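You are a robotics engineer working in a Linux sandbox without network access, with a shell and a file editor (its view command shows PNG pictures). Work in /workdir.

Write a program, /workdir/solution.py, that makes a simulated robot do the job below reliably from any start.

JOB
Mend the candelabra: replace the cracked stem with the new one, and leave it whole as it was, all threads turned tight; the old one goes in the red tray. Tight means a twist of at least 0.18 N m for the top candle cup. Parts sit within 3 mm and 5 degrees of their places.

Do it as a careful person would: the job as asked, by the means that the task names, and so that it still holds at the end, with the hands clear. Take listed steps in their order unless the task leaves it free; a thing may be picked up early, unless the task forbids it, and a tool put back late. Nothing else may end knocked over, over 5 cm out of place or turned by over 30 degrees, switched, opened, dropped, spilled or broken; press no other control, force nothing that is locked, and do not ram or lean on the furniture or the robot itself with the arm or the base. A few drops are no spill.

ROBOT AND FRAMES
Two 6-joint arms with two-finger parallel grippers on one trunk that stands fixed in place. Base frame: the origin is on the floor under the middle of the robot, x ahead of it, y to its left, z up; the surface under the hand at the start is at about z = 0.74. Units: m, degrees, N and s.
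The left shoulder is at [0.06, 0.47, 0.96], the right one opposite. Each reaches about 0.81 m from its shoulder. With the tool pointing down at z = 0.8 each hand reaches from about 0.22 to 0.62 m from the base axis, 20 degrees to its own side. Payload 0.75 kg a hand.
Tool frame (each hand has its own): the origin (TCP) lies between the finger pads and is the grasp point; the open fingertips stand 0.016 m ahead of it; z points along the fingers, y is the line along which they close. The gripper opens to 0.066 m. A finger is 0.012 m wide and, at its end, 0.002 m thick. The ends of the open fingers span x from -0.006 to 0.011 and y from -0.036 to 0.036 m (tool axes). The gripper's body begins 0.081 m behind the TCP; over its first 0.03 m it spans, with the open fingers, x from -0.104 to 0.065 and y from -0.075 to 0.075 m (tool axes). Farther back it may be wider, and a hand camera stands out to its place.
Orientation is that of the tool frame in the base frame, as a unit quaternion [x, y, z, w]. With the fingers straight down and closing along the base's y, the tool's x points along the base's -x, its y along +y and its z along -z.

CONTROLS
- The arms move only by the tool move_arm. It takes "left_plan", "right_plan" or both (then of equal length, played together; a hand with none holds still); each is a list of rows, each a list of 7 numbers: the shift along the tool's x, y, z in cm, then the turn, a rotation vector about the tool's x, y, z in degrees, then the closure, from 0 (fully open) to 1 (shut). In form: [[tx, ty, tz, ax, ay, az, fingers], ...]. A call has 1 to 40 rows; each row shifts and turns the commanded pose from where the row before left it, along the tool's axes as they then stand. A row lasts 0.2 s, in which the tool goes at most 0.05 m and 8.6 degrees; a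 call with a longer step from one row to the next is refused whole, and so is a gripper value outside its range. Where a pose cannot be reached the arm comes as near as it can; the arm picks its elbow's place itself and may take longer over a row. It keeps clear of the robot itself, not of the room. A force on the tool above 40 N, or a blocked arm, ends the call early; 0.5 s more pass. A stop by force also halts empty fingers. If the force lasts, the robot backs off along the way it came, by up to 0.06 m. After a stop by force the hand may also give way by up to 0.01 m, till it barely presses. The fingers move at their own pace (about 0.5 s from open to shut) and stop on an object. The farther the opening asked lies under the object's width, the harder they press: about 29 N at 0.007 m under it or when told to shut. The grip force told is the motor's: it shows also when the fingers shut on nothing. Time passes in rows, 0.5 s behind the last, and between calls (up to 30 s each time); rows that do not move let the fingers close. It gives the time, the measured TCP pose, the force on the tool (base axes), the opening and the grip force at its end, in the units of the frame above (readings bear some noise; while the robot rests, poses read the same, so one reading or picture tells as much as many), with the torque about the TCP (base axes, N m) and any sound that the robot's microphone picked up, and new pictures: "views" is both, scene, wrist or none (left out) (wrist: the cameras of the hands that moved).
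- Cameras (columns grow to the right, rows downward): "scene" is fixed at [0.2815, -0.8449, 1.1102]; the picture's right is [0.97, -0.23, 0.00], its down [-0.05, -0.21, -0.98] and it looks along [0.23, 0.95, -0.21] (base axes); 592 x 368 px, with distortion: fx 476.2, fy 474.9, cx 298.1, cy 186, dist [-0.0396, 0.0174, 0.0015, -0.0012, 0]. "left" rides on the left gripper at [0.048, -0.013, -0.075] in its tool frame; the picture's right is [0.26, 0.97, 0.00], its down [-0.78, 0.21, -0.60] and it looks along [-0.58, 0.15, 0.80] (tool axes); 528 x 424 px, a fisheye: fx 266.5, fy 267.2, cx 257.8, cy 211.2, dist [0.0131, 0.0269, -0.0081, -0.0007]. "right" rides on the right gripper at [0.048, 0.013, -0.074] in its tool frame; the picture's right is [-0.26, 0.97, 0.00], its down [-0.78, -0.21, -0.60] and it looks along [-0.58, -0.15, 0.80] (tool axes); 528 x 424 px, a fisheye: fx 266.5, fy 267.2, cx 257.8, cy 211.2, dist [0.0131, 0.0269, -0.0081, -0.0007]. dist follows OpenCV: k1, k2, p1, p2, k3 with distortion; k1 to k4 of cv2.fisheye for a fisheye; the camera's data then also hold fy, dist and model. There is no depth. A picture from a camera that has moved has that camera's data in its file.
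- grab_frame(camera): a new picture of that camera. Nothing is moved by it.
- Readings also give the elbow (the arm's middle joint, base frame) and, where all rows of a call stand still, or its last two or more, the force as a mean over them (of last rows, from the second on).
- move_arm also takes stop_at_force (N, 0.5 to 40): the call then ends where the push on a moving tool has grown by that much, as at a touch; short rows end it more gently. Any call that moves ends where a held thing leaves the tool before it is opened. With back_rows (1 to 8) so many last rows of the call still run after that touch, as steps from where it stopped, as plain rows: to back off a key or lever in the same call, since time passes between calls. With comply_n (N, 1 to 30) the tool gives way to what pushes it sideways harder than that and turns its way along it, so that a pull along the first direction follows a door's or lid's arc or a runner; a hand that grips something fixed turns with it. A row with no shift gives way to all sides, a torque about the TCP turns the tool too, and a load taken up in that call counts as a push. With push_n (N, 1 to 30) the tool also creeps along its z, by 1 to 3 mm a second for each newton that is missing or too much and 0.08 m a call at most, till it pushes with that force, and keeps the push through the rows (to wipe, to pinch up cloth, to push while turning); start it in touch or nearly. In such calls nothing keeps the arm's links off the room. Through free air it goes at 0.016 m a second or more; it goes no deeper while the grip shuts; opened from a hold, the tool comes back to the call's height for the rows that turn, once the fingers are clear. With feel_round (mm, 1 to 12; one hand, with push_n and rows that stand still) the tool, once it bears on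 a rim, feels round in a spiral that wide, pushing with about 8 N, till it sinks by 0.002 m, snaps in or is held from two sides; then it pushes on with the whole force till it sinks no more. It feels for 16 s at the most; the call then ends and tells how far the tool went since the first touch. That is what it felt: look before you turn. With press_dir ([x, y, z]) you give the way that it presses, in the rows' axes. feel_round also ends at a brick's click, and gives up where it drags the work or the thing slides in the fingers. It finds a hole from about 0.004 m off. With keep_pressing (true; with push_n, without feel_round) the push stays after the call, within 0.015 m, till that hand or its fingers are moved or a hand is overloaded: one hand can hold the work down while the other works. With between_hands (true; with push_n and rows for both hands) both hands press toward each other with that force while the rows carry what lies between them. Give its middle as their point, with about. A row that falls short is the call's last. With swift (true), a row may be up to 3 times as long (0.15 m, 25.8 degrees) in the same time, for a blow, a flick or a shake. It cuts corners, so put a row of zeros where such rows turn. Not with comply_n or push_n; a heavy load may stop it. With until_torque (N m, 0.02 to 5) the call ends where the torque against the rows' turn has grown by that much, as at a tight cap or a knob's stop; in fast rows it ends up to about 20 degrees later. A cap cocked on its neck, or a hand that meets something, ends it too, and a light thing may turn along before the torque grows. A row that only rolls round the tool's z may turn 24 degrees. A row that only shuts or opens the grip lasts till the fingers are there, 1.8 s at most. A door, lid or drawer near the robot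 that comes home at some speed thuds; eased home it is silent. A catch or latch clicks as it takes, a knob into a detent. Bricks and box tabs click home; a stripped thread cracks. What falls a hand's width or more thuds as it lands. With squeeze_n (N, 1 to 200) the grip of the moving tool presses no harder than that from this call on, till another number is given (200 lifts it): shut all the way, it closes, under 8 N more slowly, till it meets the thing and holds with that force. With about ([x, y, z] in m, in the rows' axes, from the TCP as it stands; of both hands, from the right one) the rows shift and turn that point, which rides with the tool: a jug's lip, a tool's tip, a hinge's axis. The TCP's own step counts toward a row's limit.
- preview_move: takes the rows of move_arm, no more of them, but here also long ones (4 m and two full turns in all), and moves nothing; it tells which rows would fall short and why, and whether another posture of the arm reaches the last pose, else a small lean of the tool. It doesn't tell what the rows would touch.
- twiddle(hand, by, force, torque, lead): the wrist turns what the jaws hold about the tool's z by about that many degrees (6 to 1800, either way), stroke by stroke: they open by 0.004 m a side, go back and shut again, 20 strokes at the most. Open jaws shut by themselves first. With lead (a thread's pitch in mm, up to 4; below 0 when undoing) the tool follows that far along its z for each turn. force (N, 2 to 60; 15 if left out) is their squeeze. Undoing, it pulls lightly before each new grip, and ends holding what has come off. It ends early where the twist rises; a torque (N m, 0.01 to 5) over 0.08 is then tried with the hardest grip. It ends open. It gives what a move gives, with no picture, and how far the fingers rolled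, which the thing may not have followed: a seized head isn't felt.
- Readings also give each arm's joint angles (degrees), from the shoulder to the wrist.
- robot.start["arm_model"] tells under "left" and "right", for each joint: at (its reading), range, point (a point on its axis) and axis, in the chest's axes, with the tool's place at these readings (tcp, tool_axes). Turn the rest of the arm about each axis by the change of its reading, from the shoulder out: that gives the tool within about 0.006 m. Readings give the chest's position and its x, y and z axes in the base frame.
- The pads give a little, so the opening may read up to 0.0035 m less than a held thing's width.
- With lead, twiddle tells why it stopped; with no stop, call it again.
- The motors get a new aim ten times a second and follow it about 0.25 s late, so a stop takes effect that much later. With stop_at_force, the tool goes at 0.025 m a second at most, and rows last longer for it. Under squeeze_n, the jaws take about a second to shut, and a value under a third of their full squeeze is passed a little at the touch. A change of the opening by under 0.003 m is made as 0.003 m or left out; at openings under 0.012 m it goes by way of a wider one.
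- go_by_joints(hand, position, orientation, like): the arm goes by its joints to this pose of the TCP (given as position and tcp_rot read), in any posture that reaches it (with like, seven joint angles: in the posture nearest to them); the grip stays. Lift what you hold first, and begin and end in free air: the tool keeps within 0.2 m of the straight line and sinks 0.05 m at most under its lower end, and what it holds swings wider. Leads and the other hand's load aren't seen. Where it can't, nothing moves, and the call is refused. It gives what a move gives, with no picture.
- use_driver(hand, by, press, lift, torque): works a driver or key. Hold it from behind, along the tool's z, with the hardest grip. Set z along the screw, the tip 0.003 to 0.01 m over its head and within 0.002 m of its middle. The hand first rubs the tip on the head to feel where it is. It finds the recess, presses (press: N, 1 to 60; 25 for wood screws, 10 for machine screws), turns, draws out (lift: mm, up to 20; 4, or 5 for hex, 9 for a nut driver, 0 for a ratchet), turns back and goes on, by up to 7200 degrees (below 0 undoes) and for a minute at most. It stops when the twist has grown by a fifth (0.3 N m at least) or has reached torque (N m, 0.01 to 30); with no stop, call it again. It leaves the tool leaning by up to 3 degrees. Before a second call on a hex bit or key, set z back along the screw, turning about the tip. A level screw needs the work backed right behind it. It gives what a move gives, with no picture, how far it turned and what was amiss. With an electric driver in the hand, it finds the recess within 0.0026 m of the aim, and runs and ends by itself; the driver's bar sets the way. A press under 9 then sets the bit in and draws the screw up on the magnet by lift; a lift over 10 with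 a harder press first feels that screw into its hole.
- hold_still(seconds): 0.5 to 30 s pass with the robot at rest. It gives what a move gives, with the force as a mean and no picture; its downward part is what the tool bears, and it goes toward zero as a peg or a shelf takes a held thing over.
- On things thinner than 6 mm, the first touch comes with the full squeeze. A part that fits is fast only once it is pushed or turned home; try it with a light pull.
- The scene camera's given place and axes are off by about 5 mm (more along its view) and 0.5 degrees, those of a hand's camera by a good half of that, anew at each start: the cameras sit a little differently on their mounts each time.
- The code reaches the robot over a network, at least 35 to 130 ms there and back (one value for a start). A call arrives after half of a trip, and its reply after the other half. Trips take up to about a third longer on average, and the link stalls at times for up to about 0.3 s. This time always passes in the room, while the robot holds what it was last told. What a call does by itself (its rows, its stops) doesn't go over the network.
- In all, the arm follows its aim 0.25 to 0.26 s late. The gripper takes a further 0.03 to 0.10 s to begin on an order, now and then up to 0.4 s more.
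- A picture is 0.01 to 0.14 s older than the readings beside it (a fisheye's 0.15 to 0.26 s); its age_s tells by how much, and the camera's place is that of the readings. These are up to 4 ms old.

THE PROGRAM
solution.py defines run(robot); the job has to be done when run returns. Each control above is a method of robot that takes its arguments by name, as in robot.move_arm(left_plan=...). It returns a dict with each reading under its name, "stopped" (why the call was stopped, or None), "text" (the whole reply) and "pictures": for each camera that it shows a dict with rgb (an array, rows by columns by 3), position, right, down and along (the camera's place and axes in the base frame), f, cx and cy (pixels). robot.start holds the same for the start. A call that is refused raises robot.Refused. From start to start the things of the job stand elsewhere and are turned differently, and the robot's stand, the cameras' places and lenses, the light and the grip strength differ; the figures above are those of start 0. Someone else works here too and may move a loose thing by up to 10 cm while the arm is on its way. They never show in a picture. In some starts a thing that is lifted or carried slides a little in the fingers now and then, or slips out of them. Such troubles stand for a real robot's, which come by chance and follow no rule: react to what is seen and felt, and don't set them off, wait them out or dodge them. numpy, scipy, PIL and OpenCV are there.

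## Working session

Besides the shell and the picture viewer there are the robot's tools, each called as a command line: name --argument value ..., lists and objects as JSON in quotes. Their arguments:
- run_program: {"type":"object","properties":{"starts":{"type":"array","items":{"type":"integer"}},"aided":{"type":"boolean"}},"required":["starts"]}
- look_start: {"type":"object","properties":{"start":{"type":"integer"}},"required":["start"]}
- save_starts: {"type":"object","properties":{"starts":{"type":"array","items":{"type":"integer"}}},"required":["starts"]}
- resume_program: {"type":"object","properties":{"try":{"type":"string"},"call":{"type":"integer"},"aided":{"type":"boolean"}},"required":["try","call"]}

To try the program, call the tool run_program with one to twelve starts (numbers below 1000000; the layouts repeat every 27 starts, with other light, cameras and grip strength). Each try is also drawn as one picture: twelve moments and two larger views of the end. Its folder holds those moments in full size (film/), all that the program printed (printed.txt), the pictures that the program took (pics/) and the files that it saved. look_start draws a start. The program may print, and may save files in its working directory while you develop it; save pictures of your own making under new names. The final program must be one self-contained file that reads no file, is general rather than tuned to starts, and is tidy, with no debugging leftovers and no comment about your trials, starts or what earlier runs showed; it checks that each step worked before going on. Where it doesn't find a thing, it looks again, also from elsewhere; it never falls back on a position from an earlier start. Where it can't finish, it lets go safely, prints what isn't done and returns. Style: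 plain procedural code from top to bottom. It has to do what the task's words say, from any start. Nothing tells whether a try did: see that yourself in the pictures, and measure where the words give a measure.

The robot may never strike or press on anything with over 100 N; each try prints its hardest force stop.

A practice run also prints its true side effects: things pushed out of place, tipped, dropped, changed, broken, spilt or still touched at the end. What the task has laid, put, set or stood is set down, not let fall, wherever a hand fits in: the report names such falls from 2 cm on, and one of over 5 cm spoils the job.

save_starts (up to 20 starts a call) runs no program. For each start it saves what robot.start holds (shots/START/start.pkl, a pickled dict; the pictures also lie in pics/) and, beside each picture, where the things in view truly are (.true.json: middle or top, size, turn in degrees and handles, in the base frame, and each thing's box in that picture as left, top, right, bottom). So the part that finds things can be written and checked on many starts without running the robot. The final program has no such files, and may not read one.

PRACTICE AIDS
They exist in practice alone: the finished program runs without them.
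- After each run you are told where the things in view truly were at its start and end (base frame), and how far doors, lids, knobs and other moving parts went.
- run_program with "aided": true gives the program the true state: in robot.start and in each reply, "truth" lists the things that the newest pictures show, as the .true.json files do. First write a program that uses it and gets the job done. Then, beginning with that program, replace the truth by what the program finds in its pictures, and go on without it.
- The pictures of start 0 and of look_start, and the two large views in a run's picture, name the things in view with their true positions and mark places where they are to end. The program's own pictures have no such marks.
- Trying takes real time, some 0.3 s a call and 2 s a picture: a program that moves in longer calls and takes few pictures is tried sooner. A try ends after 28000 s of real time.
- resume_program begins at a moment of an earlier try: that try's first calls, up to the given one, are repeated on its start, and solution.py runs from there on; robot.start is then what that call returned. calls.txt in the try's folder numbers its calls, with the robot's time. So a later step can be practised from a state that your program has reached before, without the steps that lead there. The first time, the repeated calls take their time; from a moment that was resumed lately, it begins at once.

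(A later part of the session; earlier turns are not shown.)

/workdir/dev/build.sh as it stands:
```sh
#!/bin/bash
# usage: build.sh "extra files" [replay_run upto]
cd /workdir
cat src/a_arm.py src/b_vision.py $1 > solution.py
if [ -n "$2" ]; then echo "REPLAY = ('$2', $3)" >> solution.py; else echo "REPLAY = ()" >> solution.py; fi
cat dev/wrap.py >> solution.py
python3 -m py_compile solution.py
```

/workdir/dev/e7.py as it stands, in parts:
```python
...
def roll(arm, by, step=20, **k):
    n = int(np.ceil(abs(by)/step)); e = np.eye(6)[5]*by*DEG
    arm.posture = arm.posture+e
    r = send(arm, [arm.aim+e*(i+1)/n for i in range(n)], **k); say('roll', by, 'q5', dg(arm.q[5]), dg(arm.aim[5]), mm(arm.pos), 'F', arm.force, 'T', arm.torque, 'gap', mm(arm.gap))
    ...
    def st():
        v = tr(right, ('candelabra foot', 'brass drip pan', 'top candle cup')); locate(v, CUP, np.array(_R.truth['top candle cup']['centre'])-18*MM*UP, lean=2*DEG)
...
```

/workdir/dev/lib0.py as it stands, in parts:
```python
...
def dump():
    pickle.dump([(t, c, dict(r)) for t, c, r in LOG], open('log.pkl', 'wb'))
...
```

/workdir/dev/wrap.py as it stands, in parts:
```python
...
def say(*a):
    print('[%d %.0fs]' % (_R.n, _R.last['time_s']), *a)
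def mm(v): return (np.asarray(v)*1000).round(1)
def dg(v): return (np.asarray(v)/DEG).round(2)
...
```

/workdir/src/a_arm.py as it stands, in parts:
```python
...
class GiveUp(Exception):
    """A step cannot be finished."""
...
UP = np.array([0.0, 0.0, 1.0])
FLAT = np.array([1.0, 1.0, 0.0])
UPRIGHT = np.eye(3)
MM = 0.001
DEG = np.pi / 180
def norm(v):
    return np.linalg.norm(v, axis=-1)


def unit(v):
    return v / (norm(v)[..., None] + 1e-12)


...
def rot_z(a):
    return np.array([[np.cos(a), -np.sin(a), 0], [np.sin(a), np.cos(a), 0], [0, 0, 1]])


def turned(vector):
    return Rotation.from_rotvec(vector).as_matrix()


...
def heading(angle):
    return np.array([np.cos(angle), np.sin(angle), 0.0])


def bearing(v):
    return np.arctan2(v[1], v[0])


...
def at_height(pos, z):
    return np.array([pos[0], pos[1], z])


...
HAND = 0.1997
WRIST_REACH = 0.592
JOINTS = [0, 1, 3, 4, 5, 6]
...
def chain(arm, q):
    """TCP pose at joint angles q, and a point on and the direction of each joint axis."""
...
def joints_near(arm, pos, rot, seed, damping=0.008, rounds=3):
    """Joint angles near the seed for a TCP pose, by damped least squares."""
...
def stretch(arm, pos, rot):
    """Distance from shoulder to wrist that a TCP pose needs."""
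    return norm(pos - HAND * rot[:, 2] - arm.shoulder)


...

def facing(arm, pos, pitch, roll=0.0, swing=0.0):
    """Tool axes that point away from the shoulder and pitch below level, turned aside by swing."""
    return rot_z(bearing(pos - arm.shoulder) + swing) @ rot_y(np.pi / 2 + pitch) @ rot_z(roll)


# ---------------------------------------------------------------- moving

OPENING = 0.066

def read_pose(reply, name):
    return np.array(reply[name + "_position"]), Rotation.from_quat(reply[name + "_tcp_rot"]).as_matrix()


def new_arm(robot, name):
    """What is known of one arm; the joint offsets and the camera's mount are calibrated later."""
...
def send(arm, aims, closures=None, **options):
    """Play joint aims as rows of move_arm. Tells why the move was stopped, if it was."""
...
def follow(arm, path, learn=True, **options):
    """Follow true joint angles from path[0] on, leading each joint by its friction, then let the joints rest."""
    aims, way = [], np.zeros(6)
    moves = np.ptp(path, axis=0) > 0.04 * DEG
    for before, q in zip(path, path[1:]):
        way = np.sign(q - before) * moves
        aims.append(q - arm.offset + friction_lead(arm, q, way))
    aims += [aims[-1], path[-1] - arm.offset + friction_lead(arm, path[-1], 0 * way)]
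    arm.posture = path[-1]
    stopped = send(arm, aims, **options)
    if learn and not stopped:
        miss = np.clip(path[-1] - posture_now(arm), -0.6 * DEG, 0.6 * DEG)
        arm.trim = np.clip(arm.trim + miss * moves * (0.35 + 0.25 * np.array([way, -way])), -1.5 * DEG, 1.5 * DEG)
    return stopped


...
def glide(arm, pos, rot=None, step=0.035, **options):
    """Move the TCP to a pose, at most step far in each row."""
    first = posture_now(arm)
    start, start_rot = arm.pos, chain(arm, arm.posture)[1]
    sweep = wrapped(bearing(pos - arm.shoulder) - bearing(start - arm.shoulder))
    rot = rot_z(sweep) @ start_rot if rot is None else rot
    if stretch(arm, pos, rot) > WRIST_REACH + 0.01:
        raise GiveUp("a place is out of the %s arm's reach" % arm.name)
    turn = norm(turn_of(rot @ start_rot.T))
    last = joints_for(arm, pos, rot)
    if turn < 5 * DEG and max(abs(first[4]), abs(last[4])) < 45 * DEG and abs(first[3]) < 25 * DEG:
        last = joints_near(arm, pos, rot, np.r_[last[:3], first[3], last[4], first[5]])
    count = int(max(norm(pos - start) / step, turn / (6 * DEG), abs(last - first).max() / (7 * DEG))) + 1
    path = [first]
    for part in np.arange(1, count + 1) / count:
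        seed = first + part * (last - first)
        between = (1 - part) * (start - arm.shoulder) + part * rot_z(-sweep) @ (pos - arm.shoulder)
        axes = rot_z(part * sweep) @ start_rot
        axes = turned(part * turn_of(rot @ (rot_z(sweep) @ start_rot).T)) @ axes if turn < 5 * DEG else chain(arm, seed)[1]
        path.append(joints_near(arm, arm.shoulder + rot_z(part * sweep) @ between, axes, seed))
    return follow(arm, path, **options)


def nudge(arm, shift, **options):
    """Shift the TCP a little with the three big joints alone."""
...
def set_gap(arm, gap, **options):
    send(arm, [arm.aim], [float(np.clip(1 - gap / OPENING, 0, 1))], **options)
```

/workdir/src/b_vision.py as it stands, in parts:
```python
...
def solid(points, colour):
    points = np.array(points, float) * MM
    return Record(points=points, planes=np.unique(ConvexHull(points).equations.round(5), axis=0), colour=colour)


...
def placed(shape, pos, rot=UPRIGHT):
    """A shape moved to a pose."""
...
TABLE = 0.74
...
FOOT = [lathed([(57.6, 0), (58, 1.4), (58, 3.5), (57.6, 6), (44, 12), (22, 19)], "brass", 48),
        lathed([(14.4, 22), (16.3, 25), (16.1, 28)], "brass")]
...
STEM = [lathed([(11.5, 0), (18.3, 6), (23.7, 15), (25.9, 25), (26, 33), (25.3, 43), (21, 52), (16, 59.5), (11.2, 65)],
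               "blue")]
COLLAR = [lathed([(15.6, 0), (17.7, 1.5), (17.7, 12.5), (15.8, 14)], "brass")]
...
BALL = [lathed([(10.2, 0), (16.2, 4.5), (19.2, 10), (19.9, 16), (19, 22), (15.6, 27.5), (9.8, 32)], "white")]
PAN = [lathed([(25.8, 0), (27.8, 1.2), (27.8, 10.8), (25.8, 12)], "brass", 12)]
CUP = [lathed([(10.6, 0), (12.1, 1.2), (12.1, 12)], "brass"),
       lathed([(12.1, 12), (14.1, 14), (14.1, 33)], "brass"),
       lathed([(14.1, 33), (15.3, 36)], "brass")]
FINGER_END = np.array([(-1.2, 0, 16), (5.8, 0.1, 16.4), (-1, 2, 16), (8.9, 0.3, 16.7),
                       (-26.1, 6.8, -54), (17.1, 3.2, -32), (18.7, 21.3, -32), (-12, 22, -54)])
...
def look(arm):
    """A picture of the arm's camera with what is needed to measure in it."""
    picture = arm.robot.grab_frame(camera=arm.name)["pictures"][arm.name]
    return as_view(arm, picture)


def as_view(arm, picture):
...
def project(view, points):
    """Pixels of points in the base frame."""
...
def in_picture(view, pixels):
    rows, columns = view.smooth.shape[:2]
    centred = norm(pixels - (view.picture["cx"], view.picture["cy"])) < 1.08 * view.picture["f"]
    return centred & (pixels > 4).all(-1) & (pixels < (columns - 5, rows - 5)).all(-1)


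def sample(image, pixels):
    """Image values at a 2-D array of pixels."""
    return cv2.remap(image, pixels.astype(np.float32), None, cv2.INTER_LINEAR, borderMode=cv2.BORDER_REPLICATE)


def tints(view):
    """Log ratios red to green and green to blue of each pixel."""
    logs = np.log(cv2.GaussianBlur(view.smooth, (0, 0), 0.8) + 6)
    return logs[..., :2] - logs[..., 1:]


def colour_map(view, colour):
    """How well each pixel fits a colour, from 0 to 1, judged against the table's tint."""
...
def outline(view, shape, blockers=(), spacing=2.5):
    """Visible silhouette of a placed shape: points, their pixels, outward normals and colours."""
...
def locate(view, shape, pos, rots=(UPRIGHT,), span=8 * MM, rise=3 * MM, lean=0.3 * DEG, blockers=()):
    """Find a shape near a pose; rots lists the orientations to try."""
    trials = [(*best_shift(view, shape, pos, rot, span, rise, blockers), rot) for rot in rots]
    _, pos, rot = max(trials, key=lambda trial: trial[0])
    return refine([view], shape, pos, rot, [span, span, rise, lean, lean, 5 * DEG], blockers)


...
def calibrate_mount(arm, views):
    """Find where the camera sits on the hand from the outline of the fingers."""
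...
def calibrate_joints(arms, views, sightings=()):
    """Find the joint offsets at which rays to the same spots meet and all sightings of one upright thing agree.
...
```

resume_program --try "007_start11" --call 53 --aided true

```text
start 11: the program ran to its end; ended at 97 s after 10 calls; force stops 0; side effects: candle cup is still touched; picture: runs/010_start11/film.png
truly, at the start (base frame, m): candelabra foot middle [0.398, 0.098, 0.833], turned -41.0 degrees; new stem middle [0.466, 0.265, 0.773], turned -113.0 degrees; brass collar middle [0.398, 0.098, 0.84], turned -41.0 degrees; brass arm piece middle [0.398, 0.098, 0.87], turned -41.0 degrees; white china ball middle [0.398, 0.098, 0.887], turned -41.0 degrees; brass drip pan middle [0.398, 0.098, 0.909], turned -41.0 degrees; top candle cup middle [0.398, 0.098, 0.933], turned -41.0 degrees; cracked stem middle [0.398, 0.098, 0.8], turned -41.0 degrees; scrap tray top [0.496, -0.159, 0.744], turned -94.0 degrees; red tray middle [0.496, -0.159, 0.754], turned -94.0 degrees; cedar ring middle [0.335, 0.505, 0.79], turned -81.0 degrees
truly, at the end (base frame, m): candelabra foot middle [0.396, 0.101, 0.837], turned -40.0 degrees; new stem middle [0.466, 0.265, 0.773], turned -113.0 degrees; brass collar middle [0.396, 0.101, 0.844], turned -40.0 degrees; brass arm piece middle [0.396, 0.102, 0.874], turned -40.0 degrees; white china ball middle [0.396, 0.102, 0.891], turned -40.0 degrees; brass drip pan middle [0.396, 0.102, 0.913], turned -40.0 degrees; top candle cup middle [0.396, 0.102, 0.939], turned 153.0 degrees; cracked stem middle [0.396, 0.101, 0.805], turned -40.0 degrees; scrap tray top [0.496, -0.159, 0.744], turned -94.0 degrees; red tray middle [0.496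, -0.159, 0.754], turned -94.0 degrees; folded grey shorts middle [0.336, -0.432, 0.763], turned -89.0 degrees; cedar ring middle [0.335, 0.505, 0.79], turned -81.0 degrees; box leaflet middle [0.779, 0.295, 0.873], turned -90.0 degrees; folded orange t-shirt middle [0.336, 0.51, 0.771], turned -89.0 degrees
 real 96 s cpu 11
```

```bash
cd /workdir && cat > dev/o.sh <<'E'
#!/bin/bash
# o.sh run from [to] [grep]
awk -v a=$2 -v b=${3:-99999} '{n=substr($1,2)+0} /^\[/{ok=(n>=a && n<=b)} ok' /workdir/runs/$1*/out.txt | sed 's/  */ /g; s/\[ /[/g' | grep -E "${4:-.}" | cut -c1-${W:-200}
E
chmod +x dev/o.sh; dev/o.sh 010 54
```

```text
[54 85s] roll -180 q5 -166.41 -166.94 [397.4 98. 947.6] F [0.9 -2.4 -0.2] T [-0.06 -0.15 -0.02] gap 28.1
[55 85s] TRUTH [('foot', [0.398, 0.098, 0.833], -40.0, 0), ('pan', [0.398, 0.098, 0.909], -40.0, 0), ('cup', [0.398, 0.098, 0.934], -176.0, 0)]
[55 85s] fit#38 r brass3 [397.6 97.2 913.6] tilt [0.6 -0.8] yaw 0 sc 0.53 sup 0.64 n 53
[56 86s] gap l 40.0 -> 40.1 [397. 98.4 947.1]
[57 90s] roll 330 q5 162.85 163.06 [397.7 99.8 947.3] F [0.6 -0.7 -0.5] T [0.04 -0.04 0.03] gap 40.1
[58 91s] gap l 0 -> 27.9 [396.9 98.9 947.5]
[59 95s] roll -330 q5 -166.23 -166.94 [397.3 99.2 948.3] F [-1.4 1.2 0.3] T [0.04 -0.43 -0.01] gap 27.9
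[60 95s] TRUTH [('foot', [0.398, 0.098, 0.833], -40.0, 0), ('pan', [0.398, 0.098, 0.909], -40.0, 0), ('cup', [0.398, 0.098, 0.935], 153.0, 0)]
[60 95s] fit#39 r brass3 [398.9 98.6 915. ] tilt [0.7 -0.2] yaw -0 sc 0.55 sup 0.67 n 52
[61 97s] pull [394.6 102.8 952.9] [-4.76 5.46 -15.45]
[62 97s] TRUTH [('foot', [0.396, 0.101, 0.837], -40.0, 0), ('pan', [0.396, 0.102, 0.913], -40.0, 0), ('cup', [0.396, 0.102, 0.939], 153.0, 0)]
[62 97s] fit#40 r brass3 [397.2 103.6 919.2] tilt [0.8 -0.4] yaw 0 sc 0.56 sup 0.65 n 52
```

```bash
cd /workdir && head -3 runs/010*/calls.txt; tail -2 runs/010*/calls.txt; cat >> dev/e7.py <<'E'
    send(arm, [a0, a0]); nudge(arm, 0*UP)
    for k in range(8):
        set_gap(arm, 0.04); roll(arm, 330, 23); nudge(arm, at_height([0.3977, 0.099], 0.949+0.0012*k)-arm.pos); set_gap(arm, 0); roll(arm, -330, 23); st()
        a0 = arm.aim; z0 = arm.pos[2]
        q = joints_near(arm, chain(arm, arm.aim)[0]+0.010*UP, chain(arm, arm.aim)[1], arm.aim); send(arm, [(q+arm.aim)/2, q, q, q]); say('pull', mm(arm.pos), arm.force)
        if arm.pos[2]-z0 > 0.003 and arm.force[2] > -6: st(); look(arm); break
        send(arm, [a0, a0])
E
dev/build.sh "dev/e4.py dev/e7.py" 010_start11 63
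```

```text
1 3.4 s move_arm
2 3.6 s grab_frame
3 6.4 s move_arm
62 97.2 s grab_frame
63 97.3 s grab_frame
```

resume_program --try "010_start11" --call 63 --aided true

```text
start 11: the program ran to its end; ended at 190 s after 51 calls; force stops 0; side effects: candle cup is still touched; picture: runs/011_start11/film.png
truly, at the start (base frame, m): candelabra foot middle [0.398, 0.098, 0.833], turned -41.0 degrees; new stem middle [0.466, 0.265, 0.773], turned -113.0 degrees; brass collar middle [0.398, 0.098, 0.84], turned -41.0 degrees; brass arm piece middle [0.398, 0.098, 0.87], turned -41.0 degrees; white china ball middle [0.398, 0.098, 0.887], turned -41.0 degrees; brass drip pan middle [0.398, 0.098, 0.909], turned -41.0 degrees; top candle cup middle [0.398, 0.098, 0.933], turned -41.0 degrees; cracked stem middle [0.398, 0.098, 0.8], turned -41.0 degrees; scrap tray top [0.496, -0.159, 0.744], turned -94.0 degrees; red tray middle [0.496, -0.159, 0.754], turned -94.0 degrees; cedar ring middle [0.335, 0.505, 0.79], turned -81.0 degrees
truly, at the end (base frame, m): candelabra foot middle [0.396, 0.096, 0.833], turned -25.0 degrees; new stem middle [0.466, 0.265, 0.773], turned -113.0 degrees; brass collar middle [0.396, 0.097, 0.84], turned -25.0 degrees; brass arm piece middle [0.396, 0.097, 0.87], turned -25.0 degrees; white china ball middle [0.396, 0.097, 0.887], turned -25.0 degrees; brass drip pan middle [0.396, 0.097, 0.909], turned -25.0 degrees; top candle cup middle [0.397, 0.1, 0.947], turned -54.0 degrees; cracked stem middle [0.396, 0.097, 0.8], turned -25.0 degrees; scrap tray top [0.496, -0.159, 0.744], turned -94.0 degrees; red tray middle [0.496, -0.159, 0.754], turned -94.0 degrees; folded grey shorts middle [0.336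, -0.432, 0.763], turned -89.0 degrees; box leaflet middle [0.779, 0.295, 0.873], turned -90.0 degrees; cedar ring middle [0.335, 0.505, 0.79], turned -81.0 degrees
 real 221 s cpu 12
```

```bash
cd /workdir && dev/o.sh 011 64 999 "TRUTH|pull|fit|!!"
```

```text
[71 121s] TRUTH [('foot', [0.399, 0.097, 0.833], -40.0, 0), ('pan', [0.399, 0.097, 0.909], -40.0, 0), ('cup', [0.399, 0.097, 0.936], 117.0, 0)]
[71 121s] fit#41 r brass3 [400.1 98. 915.6] tilt [0.3 -0.5] yaw 0 sc 0.56 sup 0.71 n 52
[72 122s] pull [395.4 101.5 951. ] [-3.01 3.12 -9.38]
[79 134s] TRUTH [('foot', [0.399, 0.097, 0.833], -40.0, 0), ('pan', [0.399, 0.097, 0.909], -40.0, 0), ('cup', [0.399, 0.097, 0.937], 81.0, 0)]
[79 134s] fit#42 r brass3 [399.4 96.8 916.6] tilt [0.2 -0.4] yaw 0 sc 0.55 sup 0.78 n 53
[80 136s] pull [395.7 101.9 954.3] [-2.61 2.89 -9.85]
[87 147s] TRUTH [('foot', [0.399, 0.1, 0.833], -34.0, 1), ('pan', [0.4, 0.1, 0.91], -34.0, 1), ('cup', [0.4, 0.1, 0.939], 47.0, 1)]
[87 147s] fit#43 r brass3 [400.2 99.5 918. ] tilt [0.9 -0.8] yaw 0 sc 0.53 sup 0.72 n 54
[88 149s] pull [395.5 104.6 951.4] [-4.49 5.44 -14.63]
[95 161s] TRUTH [('foot', [0.396, 0.097, 0.834], -25.0, 1), ('pan', [0.395, 0.098, 0.91], -25.0, 1), ('cup', [0.395, 0.099, 0.94], 13.0, 1)]
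[95 161s] fit#44 r brass3 [394.1 96.9 919.6] tilt [-0.1 -0.4] yaw 0 sc 0.54 sup 0.80 n 52
[96 162s] pull [393.5 101. 956. ] [-3.67 4.82 -12.31]
[103 174s] TRUTH [('foot', [0.397, 0.095, 0.833], -24.0, 0), ('pan', [0.397, 0.096, 0.909], -24.0, 0), ('cup', [0.397, 0.095, 0.94], -21.0, 0)]
[103 174s] fit#45 r brass3 [398.1 95.9 919.5] tilt [0.2 -0.6] yaw 0 sc 0.51 sup 0.74 n 53
[104 176s] pull [393.5 101.2 954.8] [-3.18 3.69 -12.27]
[111 188s] TRUTH [('foot', [0.396, 0.096, 0.833], -25.0, 0), ('pan', [0.396, 0.097, 0.909], -25.0, 0), ('cup', [0.395, 0.097, 0.941], -54.0, 3)]
[111 188s] fit#46 r brass3 [395.7 95.6 920.5] tilt [-0.8 0.1] yaw -0 sc 0.53 sup 0.78 n 52
[112 189s] pull [396.9 99. 961.6] [-1.51 1.59 -2.44]
[113 189s] TRUTH [('foot', [0.396, 0.096, 0.833], -25.0, 0), ('pan', [0.396, 0.097, 0.909], -25.0, 0), ('cup', [0.397, 0.1, 0.947], -54.0, 3)]
[113 189s] fit#47 r brass3 [397.2 97.8 926.1] tilt [-0.6 0. ] yaw 0 sc 0.57 sup 0.78 n 53
```

```bash
cd /workdir
python3 - <<'E'
import pickle, numpy as np, cv2, glob
L=pickle.load(open('/workdir/runs/011_start11/log.pkl','rb'))
a=L[113][2]['pictures']['right']['rgb'][::-1,::-1]; b=L[114][2]['pictures']['left']['rgb'][::-1,::-1]
g=lambda x: np.clip(255*(x/230.)**0.55,0,255).astype(np.uint8)
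cv2.imwrite('dev/m.png',cv2.resize(np.hstack([g(a),g(b)]),None,fx=1.3,fy=1.3)[...,::-1])
print(sorted(glob.glob('runs/011*/film/*')))
E
```

```text
['runs/011_start11/film/00_72s.png', 'runs/011_start11/film/01_85s.png', 'runs/011_start11/film/02_95s.png', 'runs/011_start11/film/03_109s.png', 'runs/011_start11/film/04_115s.png', 'runs/011_start11/film/05_121s.png', 'runs/011_start11/film/06_136s.png', 'runs/011_start11/film/07_144s.png', 'runs/011_start11/film/08_155s.png', 'runs/011_start11/film/09_163s.png', 'runs/011_start11/film/10_184s.png', 'runs/011_start11/film/11_190s.png']
```

View /workdir/dev/m.png

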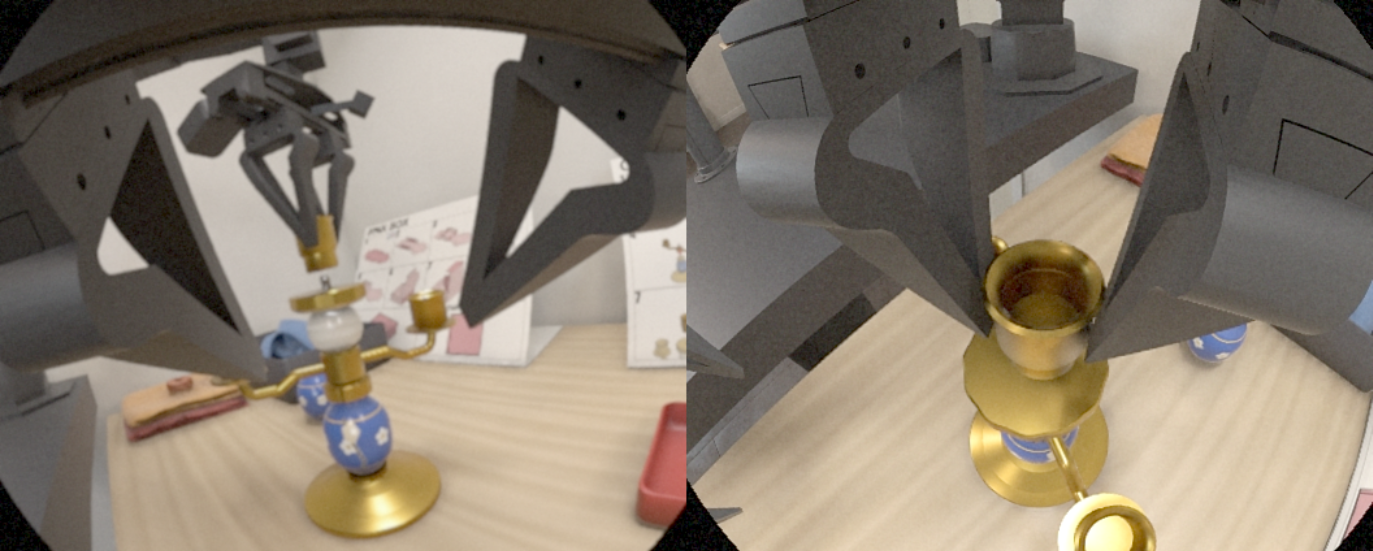

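View /workdir/runs/011_start11/film.png

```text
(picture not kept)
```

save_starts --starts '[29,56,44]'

```text
shots/29: start.pkl, pics/000_scene.true.json, pics/000_right.true.json, pics/000_left.true.json
shots/56: start.pkl, pics/000_scene.true.json, pics/000_right.true.json, pics/000_left.true.json
shots/44: start.pkl, pics/000_scene.true.json, pics/000_right.true.json, pics/000_left.true.json
```

```bash
cd /workdir && python3 - <<'E'
import pickle, numpy as np, cv2, glob, json
for s in (2,29,56,17,44):
    T={}
    for f in glob.glob('shots/%d/pics/*.true.json'%s):
        j=json.load(open(f)); j=j if isinstance(j,list) else j.get('things',j.get('objects'))
        for t in j: T[t['name']]=t
    print(s,[(n,T[n]['centre'],T[n]['yaw'],T[n]['size']) for n in ('candelabra foot','new stem','red tray') if n in T])
L=pickle.load(open('/workdir/runs/011_start11/log.pkl','rb'))
a=L[113][2]['pictures']['right']['rgb'][::-1,::-1]
g=lambda x: np.clip(255*(x/230.)**0.6,0,255).astype(np.uint8)
cv2.imwrite('dev/m.png',np.hstack([cv2.resize(g(a[160:270,195:305]),(660,660),interpolation=cv2.INTER_CUBIC),cv2.resize(g(a[20:220,120:320]*1.5),(660,660),interpolation=cv2.INTER_CUBIC)])[...,::-1])
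E
```

```text
2 [('candelabra foot', [0.449, 0.038, 0.833], -14.0, [0.116, 0.116, 0.186]), ('new stem', [0.484, 0.286, 0.773], -74.0, [0.052, 0.052, 0.065]), ('red tray', [0.521, -0.115, 0.754], -91.0, [0.12, 0.12, 0.028])]
29 [('candelabra foot', [0.449, 0.038, 0.833], -14.0, [0.116, 0.116, 0.186]), ('new stem', [0.484, 0.286, 0.773], -74.0, [0.052, 0.052, 0.065]), ('red tray', [0.521, -0.115, 0.754], -91.0, [0.12, 0.12, 0.028])]
56 [('candelabra foot', [0.449, 0.038, 0.833], -14.0, [0.116, 0.116, 0.186]), ('new stem', [0.484, 0.286, 0.773], -74.0, [0.052, 0.052, 0.065]), ('red tray', [0.521, -0.115, 0.754], -91.0, [0.12, 0.12, 0.028])]
17 [('candelabra foot', [0.375, 0.349, 0.833], 20.0, [0.116, 0.116, 0.186]), ('new stem', [0.526, 0.379, 0.773], -99.0, [0.052, 0.052, 0.065])]
44 [('candelabra foot', [0.375, 0.349, 0.833], 20.0, [0.116, 0.116, 0.186]), ('new stem', [0.526, 0.379, 0.773], -99.0, [0.052, 0.052, 0.065])]
```

View /workdir/dev/m.png

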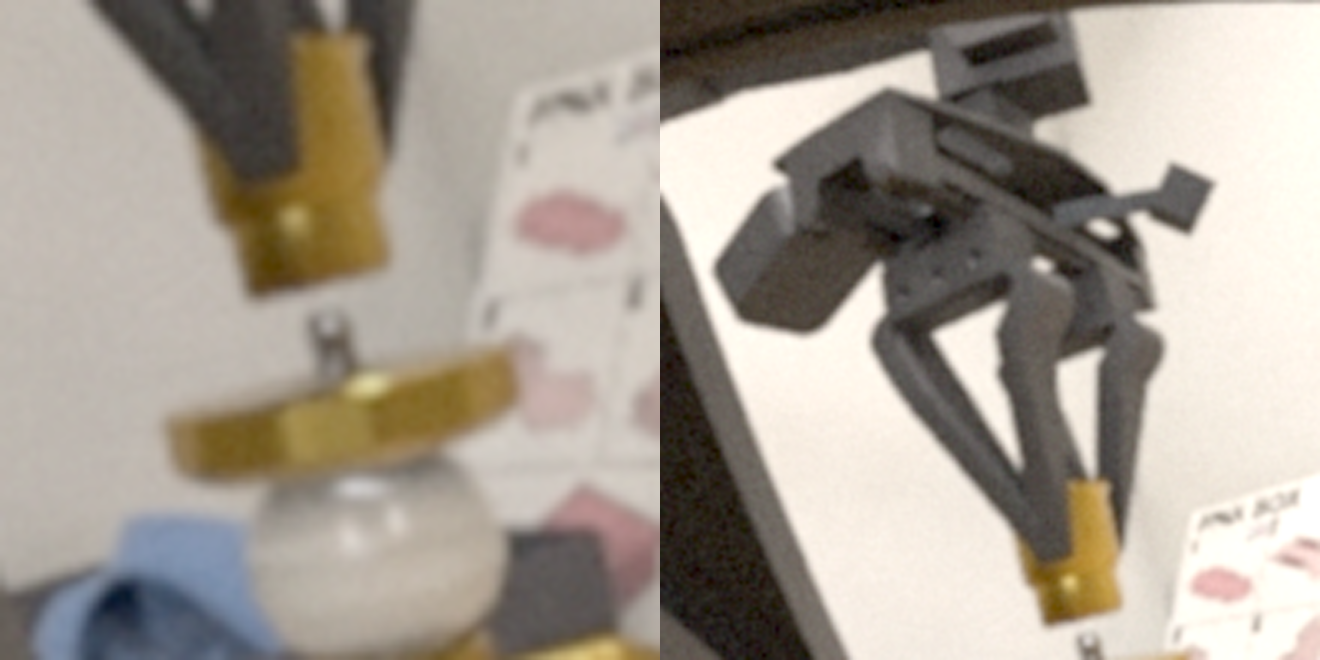

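```bash
cd /workdir
python3 - <<'E'
s=open('src/b_vision.py').read()
s=s.replace('''FINGER_END =''','''TRAY = [solid([(x + r * np.cos(a), y + r * np.sin(a), z) for x in (-48, 48) for y in (-48, 48)
               for r, z in ((8, 0), (12, 28)) for a in np.arange(16) * np.pi / 8], "red")]
FINGER_END =''',1)
open('src/b_vision.py','w').write(s)
s=open('src/a_arm.py').read()
s=s.replace('''    arm.posture = path[-1]
    stopped''','''    if min(path[0][4], path[-1][4]) < 10 * DEG and max(path[0][4], path[-1][4]) > -10 * DEG and len(path) > 3:
        aims += aims[-1:] * 4  # the hand sways for a while after the wrist has passed through straight
    arm.posture = path[-1]
    stopped''')
s=s.replace('''def read_pose(''','''def read_pose(''')
s=s.replace('''# ---------------------------------------------------------------- moving
''','''def pose_for(arm, place, rot, point=np.zeros(3)):
    """The TCP pose that puts a point of the tool frame at a place, leaning the tool if the reach demands it."""
    sideways = np.cross(unit((place - arm.shoulder) * FLAT), UP)
    for lean in np.arange(0, 45, 0.2) * DEG:
        leant = turned(lean * sideways) @ rot
        if stretch(arm, place - leant @ point, leant) <= WRIST_REACH:
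            return place - leant @ point, leant
    raise GiveUp("a place is out of the %s arm's reach" % arm.name)


# ---------------------------------------------------------------- moving
''')
s=s.replace('''def facing(arm, pos, pitch, roll=0.0, swing=0.0):
    """Tool axes that point away from the shoulder and pitch below level, turned aside by swing."""
    return rot_z(bearing(pos - arm.shoulder) + swing) @''','''def facing(arm, pos, pitch, roll=0.0):
    """Tool axes that point away from the shoulder and pitch below level."""
    return rot_z(bearing(pos - arm.shoulder)) @''')
s=s.replace('''    if stretch(arm, pos, rot) > WRIST_REACH + 0.01:
        raise GiveUp("a place is out of the %s arm's reach" % arm.name)
''','')
s=s.replace("WRIST_REACH = 0.592","WRIST_REACH = 0.599")
open('src/a_arm.py','w').write(s)
E
cat > src/c_survey.py <<'E'


# ---------------------------------------------------------------- finding things on the table

CELL = 5 * MM
GRID = np.stack(np.meshgrid(np.arange(0.05, 0.8, CELL), np.arange(-0.5, 0.7, CELL), [TABLE], indexing="ij"), -1)[:, :, 0]
GOOD_FIT = 0.42


def colour_votes(views, colour, points):
    """For each view: how well the points fit a colour, and how surely the view shows them."""
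    pixels = [project(view, points) for view in views]
    shown = [in_picture(v, p) * (1 - sample(colour_map(v, "dark"), p)) for v, p in zip(views, pixels)]
    return np.array([sample(colour_map(v, colour), p) for v, p in zip(views, pixels)]), np.array(shown)


def likely_places(views, shape, allowed, count=5):
    """Places on the table where the shape's colours stand out from their surroundings."""
    match = np.zeros(GRID.shape[:2])
    for piece in shape:
        fit, shown = colour_votes(views, piece.colour, GRID + piece.points.mean(axis=0) * UP)
        share = (fit * shown).sum(axis=0) / (shown.sum(axis=0) + 0.3)
        size = np.ptp(piece.points[:, 0]) / CELL
        match += cv2.GaussianBlur(share, (0, 0), 0.25 * size) - cv2.GaussianBlur(share, (0, 0), 0.7 * size)
    places = []
    while len(places) < count and (match * allowed).max() > 0.04 * len(shape):
        places.append(GRID.reshape(-1, 3)[(match * allowed).argmax()])
        allowed = allowed & (norm(GRID - places[-1]) > 0.03)
    return places


def best_views(views, shape, pos, count):
    """The views that show most of a shape's outline at a place."""
    return sorted(views, key=lambda view: -len(outline(view, placed(shape, pos), spacing=6).points))[:count]


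def search(views, shape, allowed, rots=(UPRIGHT,)):
    """Find an upright shape anywhere on the allowed cells of the table, or return None."""
    found, best = None, GOOD_FIT
    for place in likely_places(views, shape, allowed):
        fits = [locate(view, shape, place, rots, 22 * MM, 10 * MM) for view in best_views(views, shape, place, 3)]
        fits.sort(key=lambda fit: -fit.score)
        score = np.mean([fit.score for fit in fits[:2]])
        if score > best:
            found, best = fits[0], score
    return found


def away_from(places, distance):
    """The cells of the table that are farther than a distance from all of some places."""
    return np.all([norm((GRID - place) * FLAT) > distance for place in places], axis=0)


def clear_room(views):
    """Distance of each cell from anything but bare table: for things to stand on, and for the hand to pass over."""
    fit, shown = colour_votes(views, "wood", GRID)
    bare = cv2.medianBlur((((fit * shown) > 0.6).sum(axis=0) >= 2).astype(np.uint8), 3)
    passable = bare.copy()
    passable[:np.argmax(bare.mean(axis=1) > 0.5 * bare.mean(axis=1).max()) + 3] = 1
    return [cv2.distanceTransform(mask, cv2.DIST_L2, 5) * CELL for mask in (bare, passable)]


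# ---------------------------------------------------------------- the first look round

# Radius from the shoulder, bearing, height and pitch of the hand.
LOOKOUTS = {"right": [(0.44, 66, 1.06, 76), (0.46, 52, 1.02, 46), (0.40, 28, 1.06, 66)],
            "left": [(0.36, -62, 1.06, 72), (0.40, -20, 1.06, 78), (0.36, -5, 1.04, 55), (0.34, -42, 1.02, 48)]}
COLUMN = FOOT + [piece for shape, seat in ((STEM, 28), (COLLAR, 93), (BALL, 131), (PAN, 163), (CUP, 175))
                 for piece in placed(shape, seat * MM * UP)]


def go_to_lookout(arm, radius, angle, height, pitch):
    pos = at_height(arm.shoulder + radius * heading(angle * DEG), height)
    glide(arm, pos, facing(arm, pos, pitch * DEG))


def stand_back(arm):
    go_to_lookout(arm, *LOOKOUTS[arm.name][-1])


def look_round(arm, aside=0):
    """Views of the table from the arm's lookouts, moved outward and up by aside."""
    views = []
    for radius, angle, height, pitch in LOOKOUTS[arm.name]:
        go_to_lookout(arm, radius + aside, angle, height + aside, pitch)
        views.append(look(arm))
    return views


def learn_table_tint(arm, views):
    middle = GRID[50:110, 60:160]
    arm.table_tint = np.median(np.concatenate([sample(tints(view), project(view, middle))[in_picture(view, project(view, middle))]
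                                               for view in views]), axis=0)


def close_ups(arm, foot):
    views = []
    for back, height, pitch in ((0.17, 0.93, 25), (0.09, 1.0, 62)):
        radius = min(norm((foot - arm.shoulder) * FLAT) - back, 0.53 + HAND * np.cos(pitch * DEG))
        go_to_lookout(arm, max(radius, 0.27), bearing(foot - arm.shoulder) / DEG, height if radius > 0.27 else 1.04, pitch)
        views.append(look(arm))
    return views
E
cat > dev/s1.py <<'E'
def run(robot):
    left, right = arms = [new_arm(robot, name) for name in ("left", "right")]
    views = []
    for arm in (right, left):
        own = [as_view(arm, robot.start["pictures"][arm.name])] + look_round(arm)
        learn_table_tint(arm, own); say(arm.table_tint)
        calibrate_mount(arm, own)
        views += own
    if not OFF: return
    calibrate_joints(arms, views)
    every = np.ones(GRID.shape[:2], bool)
    c = search(views, COLUMN, every)
    fits = [(v, COLUMN, locate(v, COLUMN, at_height(c.pos, TABLE), span=25*MM, rise=14*MM, lean=2*DEG)) for v in views]
    _, foot = calibrate_joints(arms, views, [f for f in fits if f[2].score > GOOD_FIT])
    s = search(views, STEM, away_from([foot], 0.07)); t = search(views, TRAY, away_from([foot], 0.07), [rot_z(a*DEG) for a in range(0, 90, 10)])
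    T = {}
    for e in _R.log: T.update({t['name']: t for t in e[2].get('truth', [])})
    print('RES', [f and (mm(f.pos-at_height(T[n]['centre'], TABLE)).round(0).tolist(), round(float(f.score), 2)) for f, n in ((c, 'candelabra foot'), (Record(pos=foot, score=sum(f[2].score > GOOD_FIT for f in fits)), 'candelabra foot'), (s, 'new stem'), (t, 'red tray'))], dg(left.offset).round(0), dg(right.offset).round(0))
    _pk.dump((clear_room(views), foot, T), open('/workdir/dev/room_%.3f_%.3f.pkl' % tuple(T['candelabra foot']['centre'][:2]), 'wb'))
import os
OFF = 'OFF' in os.environ
E
dev/build.sh "src/c_survey.py dev/s1.py"
```

```text
(no output)
```

run_program --starts '[29,44,43,27,30,40]' --aided true

```text
start 29: the program ran to its end; ended at 20 s after 14 calls; force stops 0; side effects: none; picture: runs/013_start29/film.png
truly, at the start (base frame, m): candelabra foot middle [0.449, 0.038, 0.833], turned -14.0 degrees; new stem middle [0.484, 0.286, 0.773], turned -74.0 degrees; brass collar middle [0.449, 0.038, 0.84], turned -14.0 degrees; brass arm piece middle [0.449, 0.038, 0.87], turned -14.0 degrees; white china ball middle [0.449, 0.038, 0.887], turned -14.0 degrees; brass drip pan middle [0.449, 0.038, 0.909], turned -14.0 degrees; top candle cup middle [0.449, 0.038, 0.933], turned -14.0 degrees; cracked stem middle [0.449, 0.038, 0.8], turned -14.0 degrees; scrap tray top [0.521, -0.115, 0.744], turned -91.0 degrees; red tray middle [0.521, -0.115, 0.754], turned -91.0 degrees; cedar block middle [0.295, -0.385, 0.779], turned -73.0 degrees; brush middle [0.37, -0.385, 0.784], turned -88.0 degrees; folded grey shorts middle [0.336, -0.382, 0.763], turned -89.0 degrees; folded black shorts middle [0.323, -0.392, 0.747], turned -91.0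 degrees
truly, at the end (base frame, m): candelabra foot middle [0.449, 0.038, 0.833], turned -14.0 degrees; new stem middle [0.484, 0.286, 0.773], turned -74.0 degrees; brass collar middle [0.449, 0.038, 0.84], turned -14.0 degrees; brass arm piece middle [0.449, 0.038, 0.87], turned -14.0 degrees; white china ball middle [0.449, 0.038, 0.887], turned -14.0 degrees; brass drip pan middle [0.449, 0.038, 0.909], turned -14.0 degrees; top candle cup middle [0.449, 0.038, 0.933], turned -14.0 degrees; cracked stem middle [0.449, 0.038, 0.8], turned -14.0 degrees; scrap tray top [0.521, -0.115, 0.744], turned -91.0 degrees; brush middle [0.37, -0.385, 0.784], turned -88.0 degrees; folded grey shorts middle [0.336, -0.382, 0.763], turned -89.0 degrees; cedar block middle [0.295, -0.385, 0.779], turned -73.0 degrees; green t-shirt middle [0.57, -0.351, 0.776], its own corners (two of the hem, then the upper outer ends) [[0.491, -0.355, 0.745], [0.563, -0.347, 0.745], [0.619, -0.449, 0.745], [0.515, -0.274, 0.745]], the middle of its top edge [0.654, -0.374, 0.749], 21% lying open; folded black shorts middle [0.323, -0.392, 0.747], turned -91.0 degrees; white tray middle [0.567, -0.36, 0.765], turned -90.0 degrees; red tray middle [0.521, -0.115, 0.754], turned -91.0 degrees
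 real 33 s cpu 3

start 44: the program ran to its end; ended at 20 s after 14 calls; force stops 0; side effects: none; picture: runs/013_start44/film.png
truly, at the start (base frame, m): candelabra foot middle [0.375, 0.349, 0.833], turned 20.0 degrees; new stem middle [0.526, 0.379, 0.773], turned -99.0 degrees; brass collar middle [0.375, 0.349, 0.84], turned 20.0 degrees; brass arm piece middle [0.375, 0.349, 0.87], turned 20.0 degrees; white china ball middle [0.375, 0.349, 0.887], turned 20.0 degrees; brass drip pan middle [0.375, 0.349, 0.909], turned 20.0 degrees; top candle cup middle [0.375, 0.349, 0.933], turned 20.0 degrees; cracked stem middle [0.375, 0.349, 0.8], turned 20.0 degrees; scrap tray top [0.556, 0.003, 0.744], turned -65.0 degrees; brush middle [0.42, -0.285, 0.784], turned -88.0 degrees; cedar block middle [0.345, -0.285, 0.779], turned -73.0 degrees; folded grey shorts middle [0.386, -0.282, 0.763], turned -89.0 degrees; folded black shorts middle [0.373, -0.292, 0.747], turned -91.0 degrees; green t-shirt middle [0.62, -0.251, 0.776], its own corners (two of the hem, then the upper outer ends) [[0.541, -0.255, 0.745], [0.613, -0.247, 0.745], [0.669, -0.349, 0.745], [0.565, -0.174, 0.745]], the middle of its top edge [0.704, -0.274, 0.749], 21% lying open; cedar ring middle [0.385, 0.655, 0.79], turned -81.0 degrees; white tray middle [0.617, -0.26, 0.765], turned -90.0 degrees
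truly, at the end (base frame, m): candelabra foot middle [0.375, 0.349, 0.833], turned 20.0 degrees; new stem middle [0.526, 0.379, 0.773], turned -99.0 degrees; brass collar middle [0.375, 0.349, 0.84], turned 20.0 degrees; brass arm piece middle [0.375, 0.349, 0.87], turned 20.0 degrees; white china ball middle [0.375, 0.349, 0.887], turned 20.0 degrees; brass drip pan middle [0.375, 0.349, 0.909], turned 20.0 degrees; top candle cup middle [0.375, 0.349, 0.933], turned 20.0 degrees; cracked stem middle [0.375, 0.349, 0.8], turned 20.0 degrees; scrap tray top [0.556, 0.003, 0.744], turned -65.0 degrees; brush middle [0.42, -0.285, 0.784], turned -88.0 degrees; cedar block middle [0.345, -0.285, 0.779], turned -73.0 degrees; folded grey shorts middle [0.386, -0.282, 0.763], turned -89.0 degrees; folded black shorts middle [0.373, -0.292, 0.747], turned -91.0 degrees; green t-shirt middle [0.62, -0.251, 0.776], its own corners (two of the hem, then the upper outer ends) [[0.541, -0.255, 0.745], [0.613, -0.247, 0.745], [0.669, -0.349, 0.745], [0.565, -0.174, 0.745]], the middle of its top edge [0.704, -0.274, 0.749], 21% lying open; white tray middle [0.617, -0.26, 0.765], turned -90.0 degrees; red tray middle [0.556, 0.003, 0.754], turned -65.0 degrees
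 real 33 s cpu 3

start 43: the program ran to its end; ended at 20 s after 14 calls; force stops 0; side effects: none; picture: runs/013_start43/film.png
truly, at the start (base frame, m): candelabra foot middle [0.366, 0.132, 0.833], turned -54.0 degrees; new stem middle [0.516, 0.44, 0.773], turned -92.0 degrees; brass collar middle [0.366, 0.132, 0.84], turned -54.0 degrees; brass arm piece middle [0.366, 0.132, 0.87], turned -54.0 degrees; white china ball middle [0.366, 0.132, 0.887], turned -54.0 degrees; brass drip pan middle [0.366, 0.132, 0.909], turned -54.0 degrees; top candle cup middle [0.366, 0.132, 0.933], turned -54.0 degrees; cracked stem middle [0.366, 0.132, 0.8], turned -54.0 degrees; scrap tray top [0.484, -0.035, 0.744], turned -93.0 degrees; red tray middle [0.484, -0.035, 0.754], turned -93.0 degrees; cedar block middle [0.295, -0.285, 0.779], turned -73.0 degrees; brush middle [0.37, -0.285, 0.784], turned -88.0 degrees; folded grey shorts middle [0.336, -0.282, 0.763], turned -89.0 degrees; folded black shorts middle [0.323, -0.292, 0.747], turned -91.0 degrees
truly, at the end (base frame, m): candelabra foot middle [0.366, 0.132, 0.833], turned -54.0 degrees; new stem middle [0.516, 0.44, 0.773], turned -92.0 degrees; brass collar middle [0.366, 0.132, 0.84], turned -54.0 degrees; brass arm piece middle [0.366, 0.132, 0.87], turned -54.0 degrees; white china ball middle [0.366, 0.132, 0.887], turned -54.0 degrees; brass drip pan middle [0.366, 0.132, 0.909], turned -54.0 degrees; top candle cup middle [0.366, 0.132, 0.933], turned -54.0 degrees; cracked stem middle [0.366, 0.132, 0.8], turned -54.0 degrees; scrap tray top [0.484, -0.035, 0.744], turned -93.0 degrees; brush middle [0.37, -0.285, 0.784], turned -88.0 degrees; cedar block middle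 [0.295, -0.285, 0.779], turned -73.0 degrees; folded grey shorts middle [0.336, -0.282, 0.763], turned -89.0 degrees; folded black shorts middle [0.323, -0.292, 0.747], turned -91.0 degrees; green t-shirt middle [0.57, -0.251, 0.776], its own corners (two of the hem, then the upper outer ends) [[0.491, -0.255, 0.745], [0.563, -0.247, 0.745], [0.619, -0.349, 0.745], [0.515, -0.174, 0.745]], the middle of its top edge [0.654, -0.274, 0.749], 21% lying open; white tray middle [0.567, -0.26, 0.765], turned -90.0 degrees; red tray middle [0.484, -0.035, 0.754], turned -93.0 degrees
 real 34 s cpu 3

start 27: the program ran to its end; ended at 20 s after 14 calls; force stops 0; side effects: none; picture: runs/013_start27/film.png
truly, at the start (base frame, m): candelabra foot middle [0.399, 0.207, 0.833], turned 1.0 degrees; new stem middle [0.514, 0.356, 0.773], turned -69.0 degrees; brass collar middle [0.399, 0.207, 0.84], turned 1.0 degrees; brass arm piece middle [0.399, 0.207, 0.87], turned 1.0 degrees; white china ball middle [0.399, 0.207, 0.887], turned 1.0 degrees; brass drip pan middle [0.399, 0.207, 0.909], turned 1.0 degrees; top candle cup middle [0.399, 0.207, 0.933], turned 1.0 degrees; cracked stem middle [0.399, 0.207, 0.8], turned 1.0 degrees; scrap tray top [0.509, -0.069, 0.744], turned -85.0 degrees; red tray middle [0.509, -0.069, 0.754], turned -85.0 degrees; cedar block middle [0.295, -0.335, 0.779], turned -73.0 degrees; brush middle [0.37, -0.335, 0.784], turned -88.0 degrees; folded grey shorts middle [0.336, -0.332, 0.763], turned -89.0 degrees
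truly, at the end (base frame, m): candelabra foot middle [0.399, 0.207, 0.833], turned 1.0 degrees; new stem middle [0.514, 0.356, 0.773], turned -69.0 degrees; brass collar middle [0.399, 0.207, 0.84], turned 1.0 degrees; brass arm piece middle [0.399, 0.207, 0.87], turned 1.0 degrees; white china ball middle [0.399, 0.207, 0.887], turned 1.0 degrees; brass drip pan middle [0.399, 0.207, 0.909], turned 1.0 degrees; top candle cup middle [0.399, 0.207, 0.933], turned 1.0 degrees; cracked stem middle [0.399, 0.207, 0.8], turned 1.0 degrees; scrap tray top [0.509, -0.069, 0.744], turned -85.0 degrees; brush middle [0.37, -0.335, 0.784], turned -88.0 degrees; cedar block middle [0.295, -0.335, 0.779], turned -73.0 degrees; folded grey shorts middle [0.336, -0.332, 0.763], turned -89.0 degrees; green t-shirt middle [0.57, -0.301, 0.776], its own corners (two of the hem, then the upper outer ends) [[0.491, -0.305, 0.745], [0.563, -0.297, 0.745], [0.619, -0.399, 0.745], [0.515, -0.224, 0.745]], the middle of its top edge [0.654, -0.324, 0.749], 21% lying open; folded black shorts middle [0.323, -0.342, 0.747], turned -91.0 degrees; white tray middle [0.567, -0.31, 0.765], turned -90.0 degrees; red tray middle [0.509, -0.069, 0.754], turned -85.0 degrees
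 real 31 s cpu 3

start 30: the program ran to its end; ended at 20 s after 14 calls; force stops 0; side effects: none; picture: runs/013_start30/film.png
truly, at the start (base frame, m): candelabra foot middle [0.462, 0.057, 0.833], turned -29.0 degrees; new stem middle [0.461, 0.222, 0.773], turned -60.0 degrees; brass collar middle [0.462, 0.057, 0.84], turned -29.0 degrees; brass arm piece middle [0.462, 0.057, 0.87], turned -29.0 degrees; white china ball middle [0.462, 0.057, 0.887], turned -29.0 degrees; brass drip pan middle [0.462, 0.057, 0.909], turned -29.0 degrees; top candle cup middle [0.462, 0.057, 0.933], turned -29.0 degrees; cracked stem middle [0.462, 0.057, 0.8], turned -29.0 degrees; scrap tray top [0.424, -0.161, 0.744], turned -103.0 degrees; red tray middle [0.424, -0.161, 0.754], turned -103.0 degrees
truly, at the end (base frame, m): candelabra foot middle [0.462, 0.057, 0.833], turned -29.0 degrees; new stem middle [0.461, 0.222, 0.773], turned -60.0 degrees; brass collar middle [0.462, 0.057, 0.84], turned -29.0 degrees; brass arm piece middle [0.462, 0.057, 0.87], turned -29.0 degrees; white china ball middle [0.462, 0.057, 0.887], turned -29.0 degrees; brass drip pan middle [0.462, 0.057, 0.909], turned -29.0 degrees; top candle cup middle [0.462, 0.057, 0.933], turned -29.0 degrees; cracked stem middle [0.462, 0.057, 0.8], turned -29.0 degrees; scrap tray top [0.424, -0.161, 0.744], turned -103.0 degrees; brush middle [0.37, -0.435, 0.784], turned -88.0 degrees; red tray middle [0.424, -0.161, 0.754], turned -103.0 degrees; folded grey shorts middle [0.336, -0.432, 0.763], turned -89.0 degrees; cedar block middle [0.295, -0.435, 0.779], turned -73.0 degrees; cedar ring middle [0.335, 0.505, 0.79], turned -81.0 degrees; green t-shirt middle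 [0.57, -0.401, 0.776], its own corners (two of the hem, then the upper outer ends) [[0.491, -0.405, 0.745], [0.563, -0.397, 0.745], [0.619, -0.499, 0.745], [0.515, -0.324, 0.745]], the middle of its top edge [0.654, -0.424, 0.749], 21% lying open; folded black shorts middle [0.323, -0.442, 0.747], turned -91.0 degrees
 real 33 s cpu 3

start 40: the program ran to its end; ended at 4 s after 3 calls; force stops 0; side effects: none; picture: runs/013_start40/film.png
truly, at the start (base frame, m): candelabra foot middle [0.378, -0.008, 0.833], turned -71.0 degrees; new stem middle [0.482, 0.282, 0.773], turned -86.0 degrees; brass collar middle [0.378, -0.008, 0.84], turned -71.0 degrees; brass arm piece middle [0.378, -0.008, 0.87], turned -71.0 degrees; white china ball middle [0.378, -0.008, 0.887], turned -71.0 degrees; brass drip pan middle [0.378, -0.008, 0.909], turned -71.0 degrees; top candle cup middle [0.378, -0.008, 0.933], turned -71.0 degrees; cracked stem middle [0.378, -0.008, 0.8], turned -71.0 degrees; scrap tray top [0.478, -0.161, 0.744], turned -89.0 degrees; red tray middle [0.478, -0.161, 0.754], turned -89.0 degrees; brush middle [0.37, -0.435, 0.784], turned -88.0 degrees; cedar block middle [0.295, -0.435, 0.779], turned -73.0 degrees; folded grey shorts middle [0.336, -0.432, 0.763], turned -89.0 degrees; folded black shorts middle [0.323, -0.442, 0.747], turned -91.0 degrees
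truly, at the end (base frame, m): candelabra foot middle [0.378, -0.008, 0.833], turned -71.0 degrees; new stem middle [0.482, 0.282, 0.773], turned -86.0 degrees; brass collar middle [0.378, -0.008, 0.84], turned -71.0 degrees; brass arm piece middle [0.378, -0.008, 0.87], turned -71.0 degrees; white china ball middle [0.378, -0.008, 0.887], turned -71.0 degrees; brass drip pan middle [0.378, -0.008, 0.909], turned -71.0 degrees; top candle cup middle [0.378, -0.008, 0.933], turned -71.0 degrees; cracked stem middle [0.378, -0.008, 0.8], turned -71.0 degrees; scrap tray top [0.478, -0.161, 0.744], turned -89.0 degrees; red tray middle [0.478, -0.161, 0.754], turned -89.0 degrees; cedar block middle [0.295, -0.435, 0.779], turned -73.0 degrees
, **options)
  File "solution.py", line 789, in f
    r = orig(*a, **k); fn(r, *a, **k); return r
  File "solution.py", line 208, in follow
    stopped = send(arm, aims, **options)
  File "solution.py", line 180, in send
    reply = arm.robot.move_arm(**{arm.name + "_plan": rows[first:first + 40]}, **options)
  File "solution.py", line 773, in call
    else: r = dict(getattr(self._r, name)(**kw))
                   ~~~~~~~~~~~~~~~~~~~~~~^^^^^^
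           ~~~~~~~~~~~~^^
Refused: row 1 steps farther than a row can; nothing moved
 real 5 s cpu 1
```

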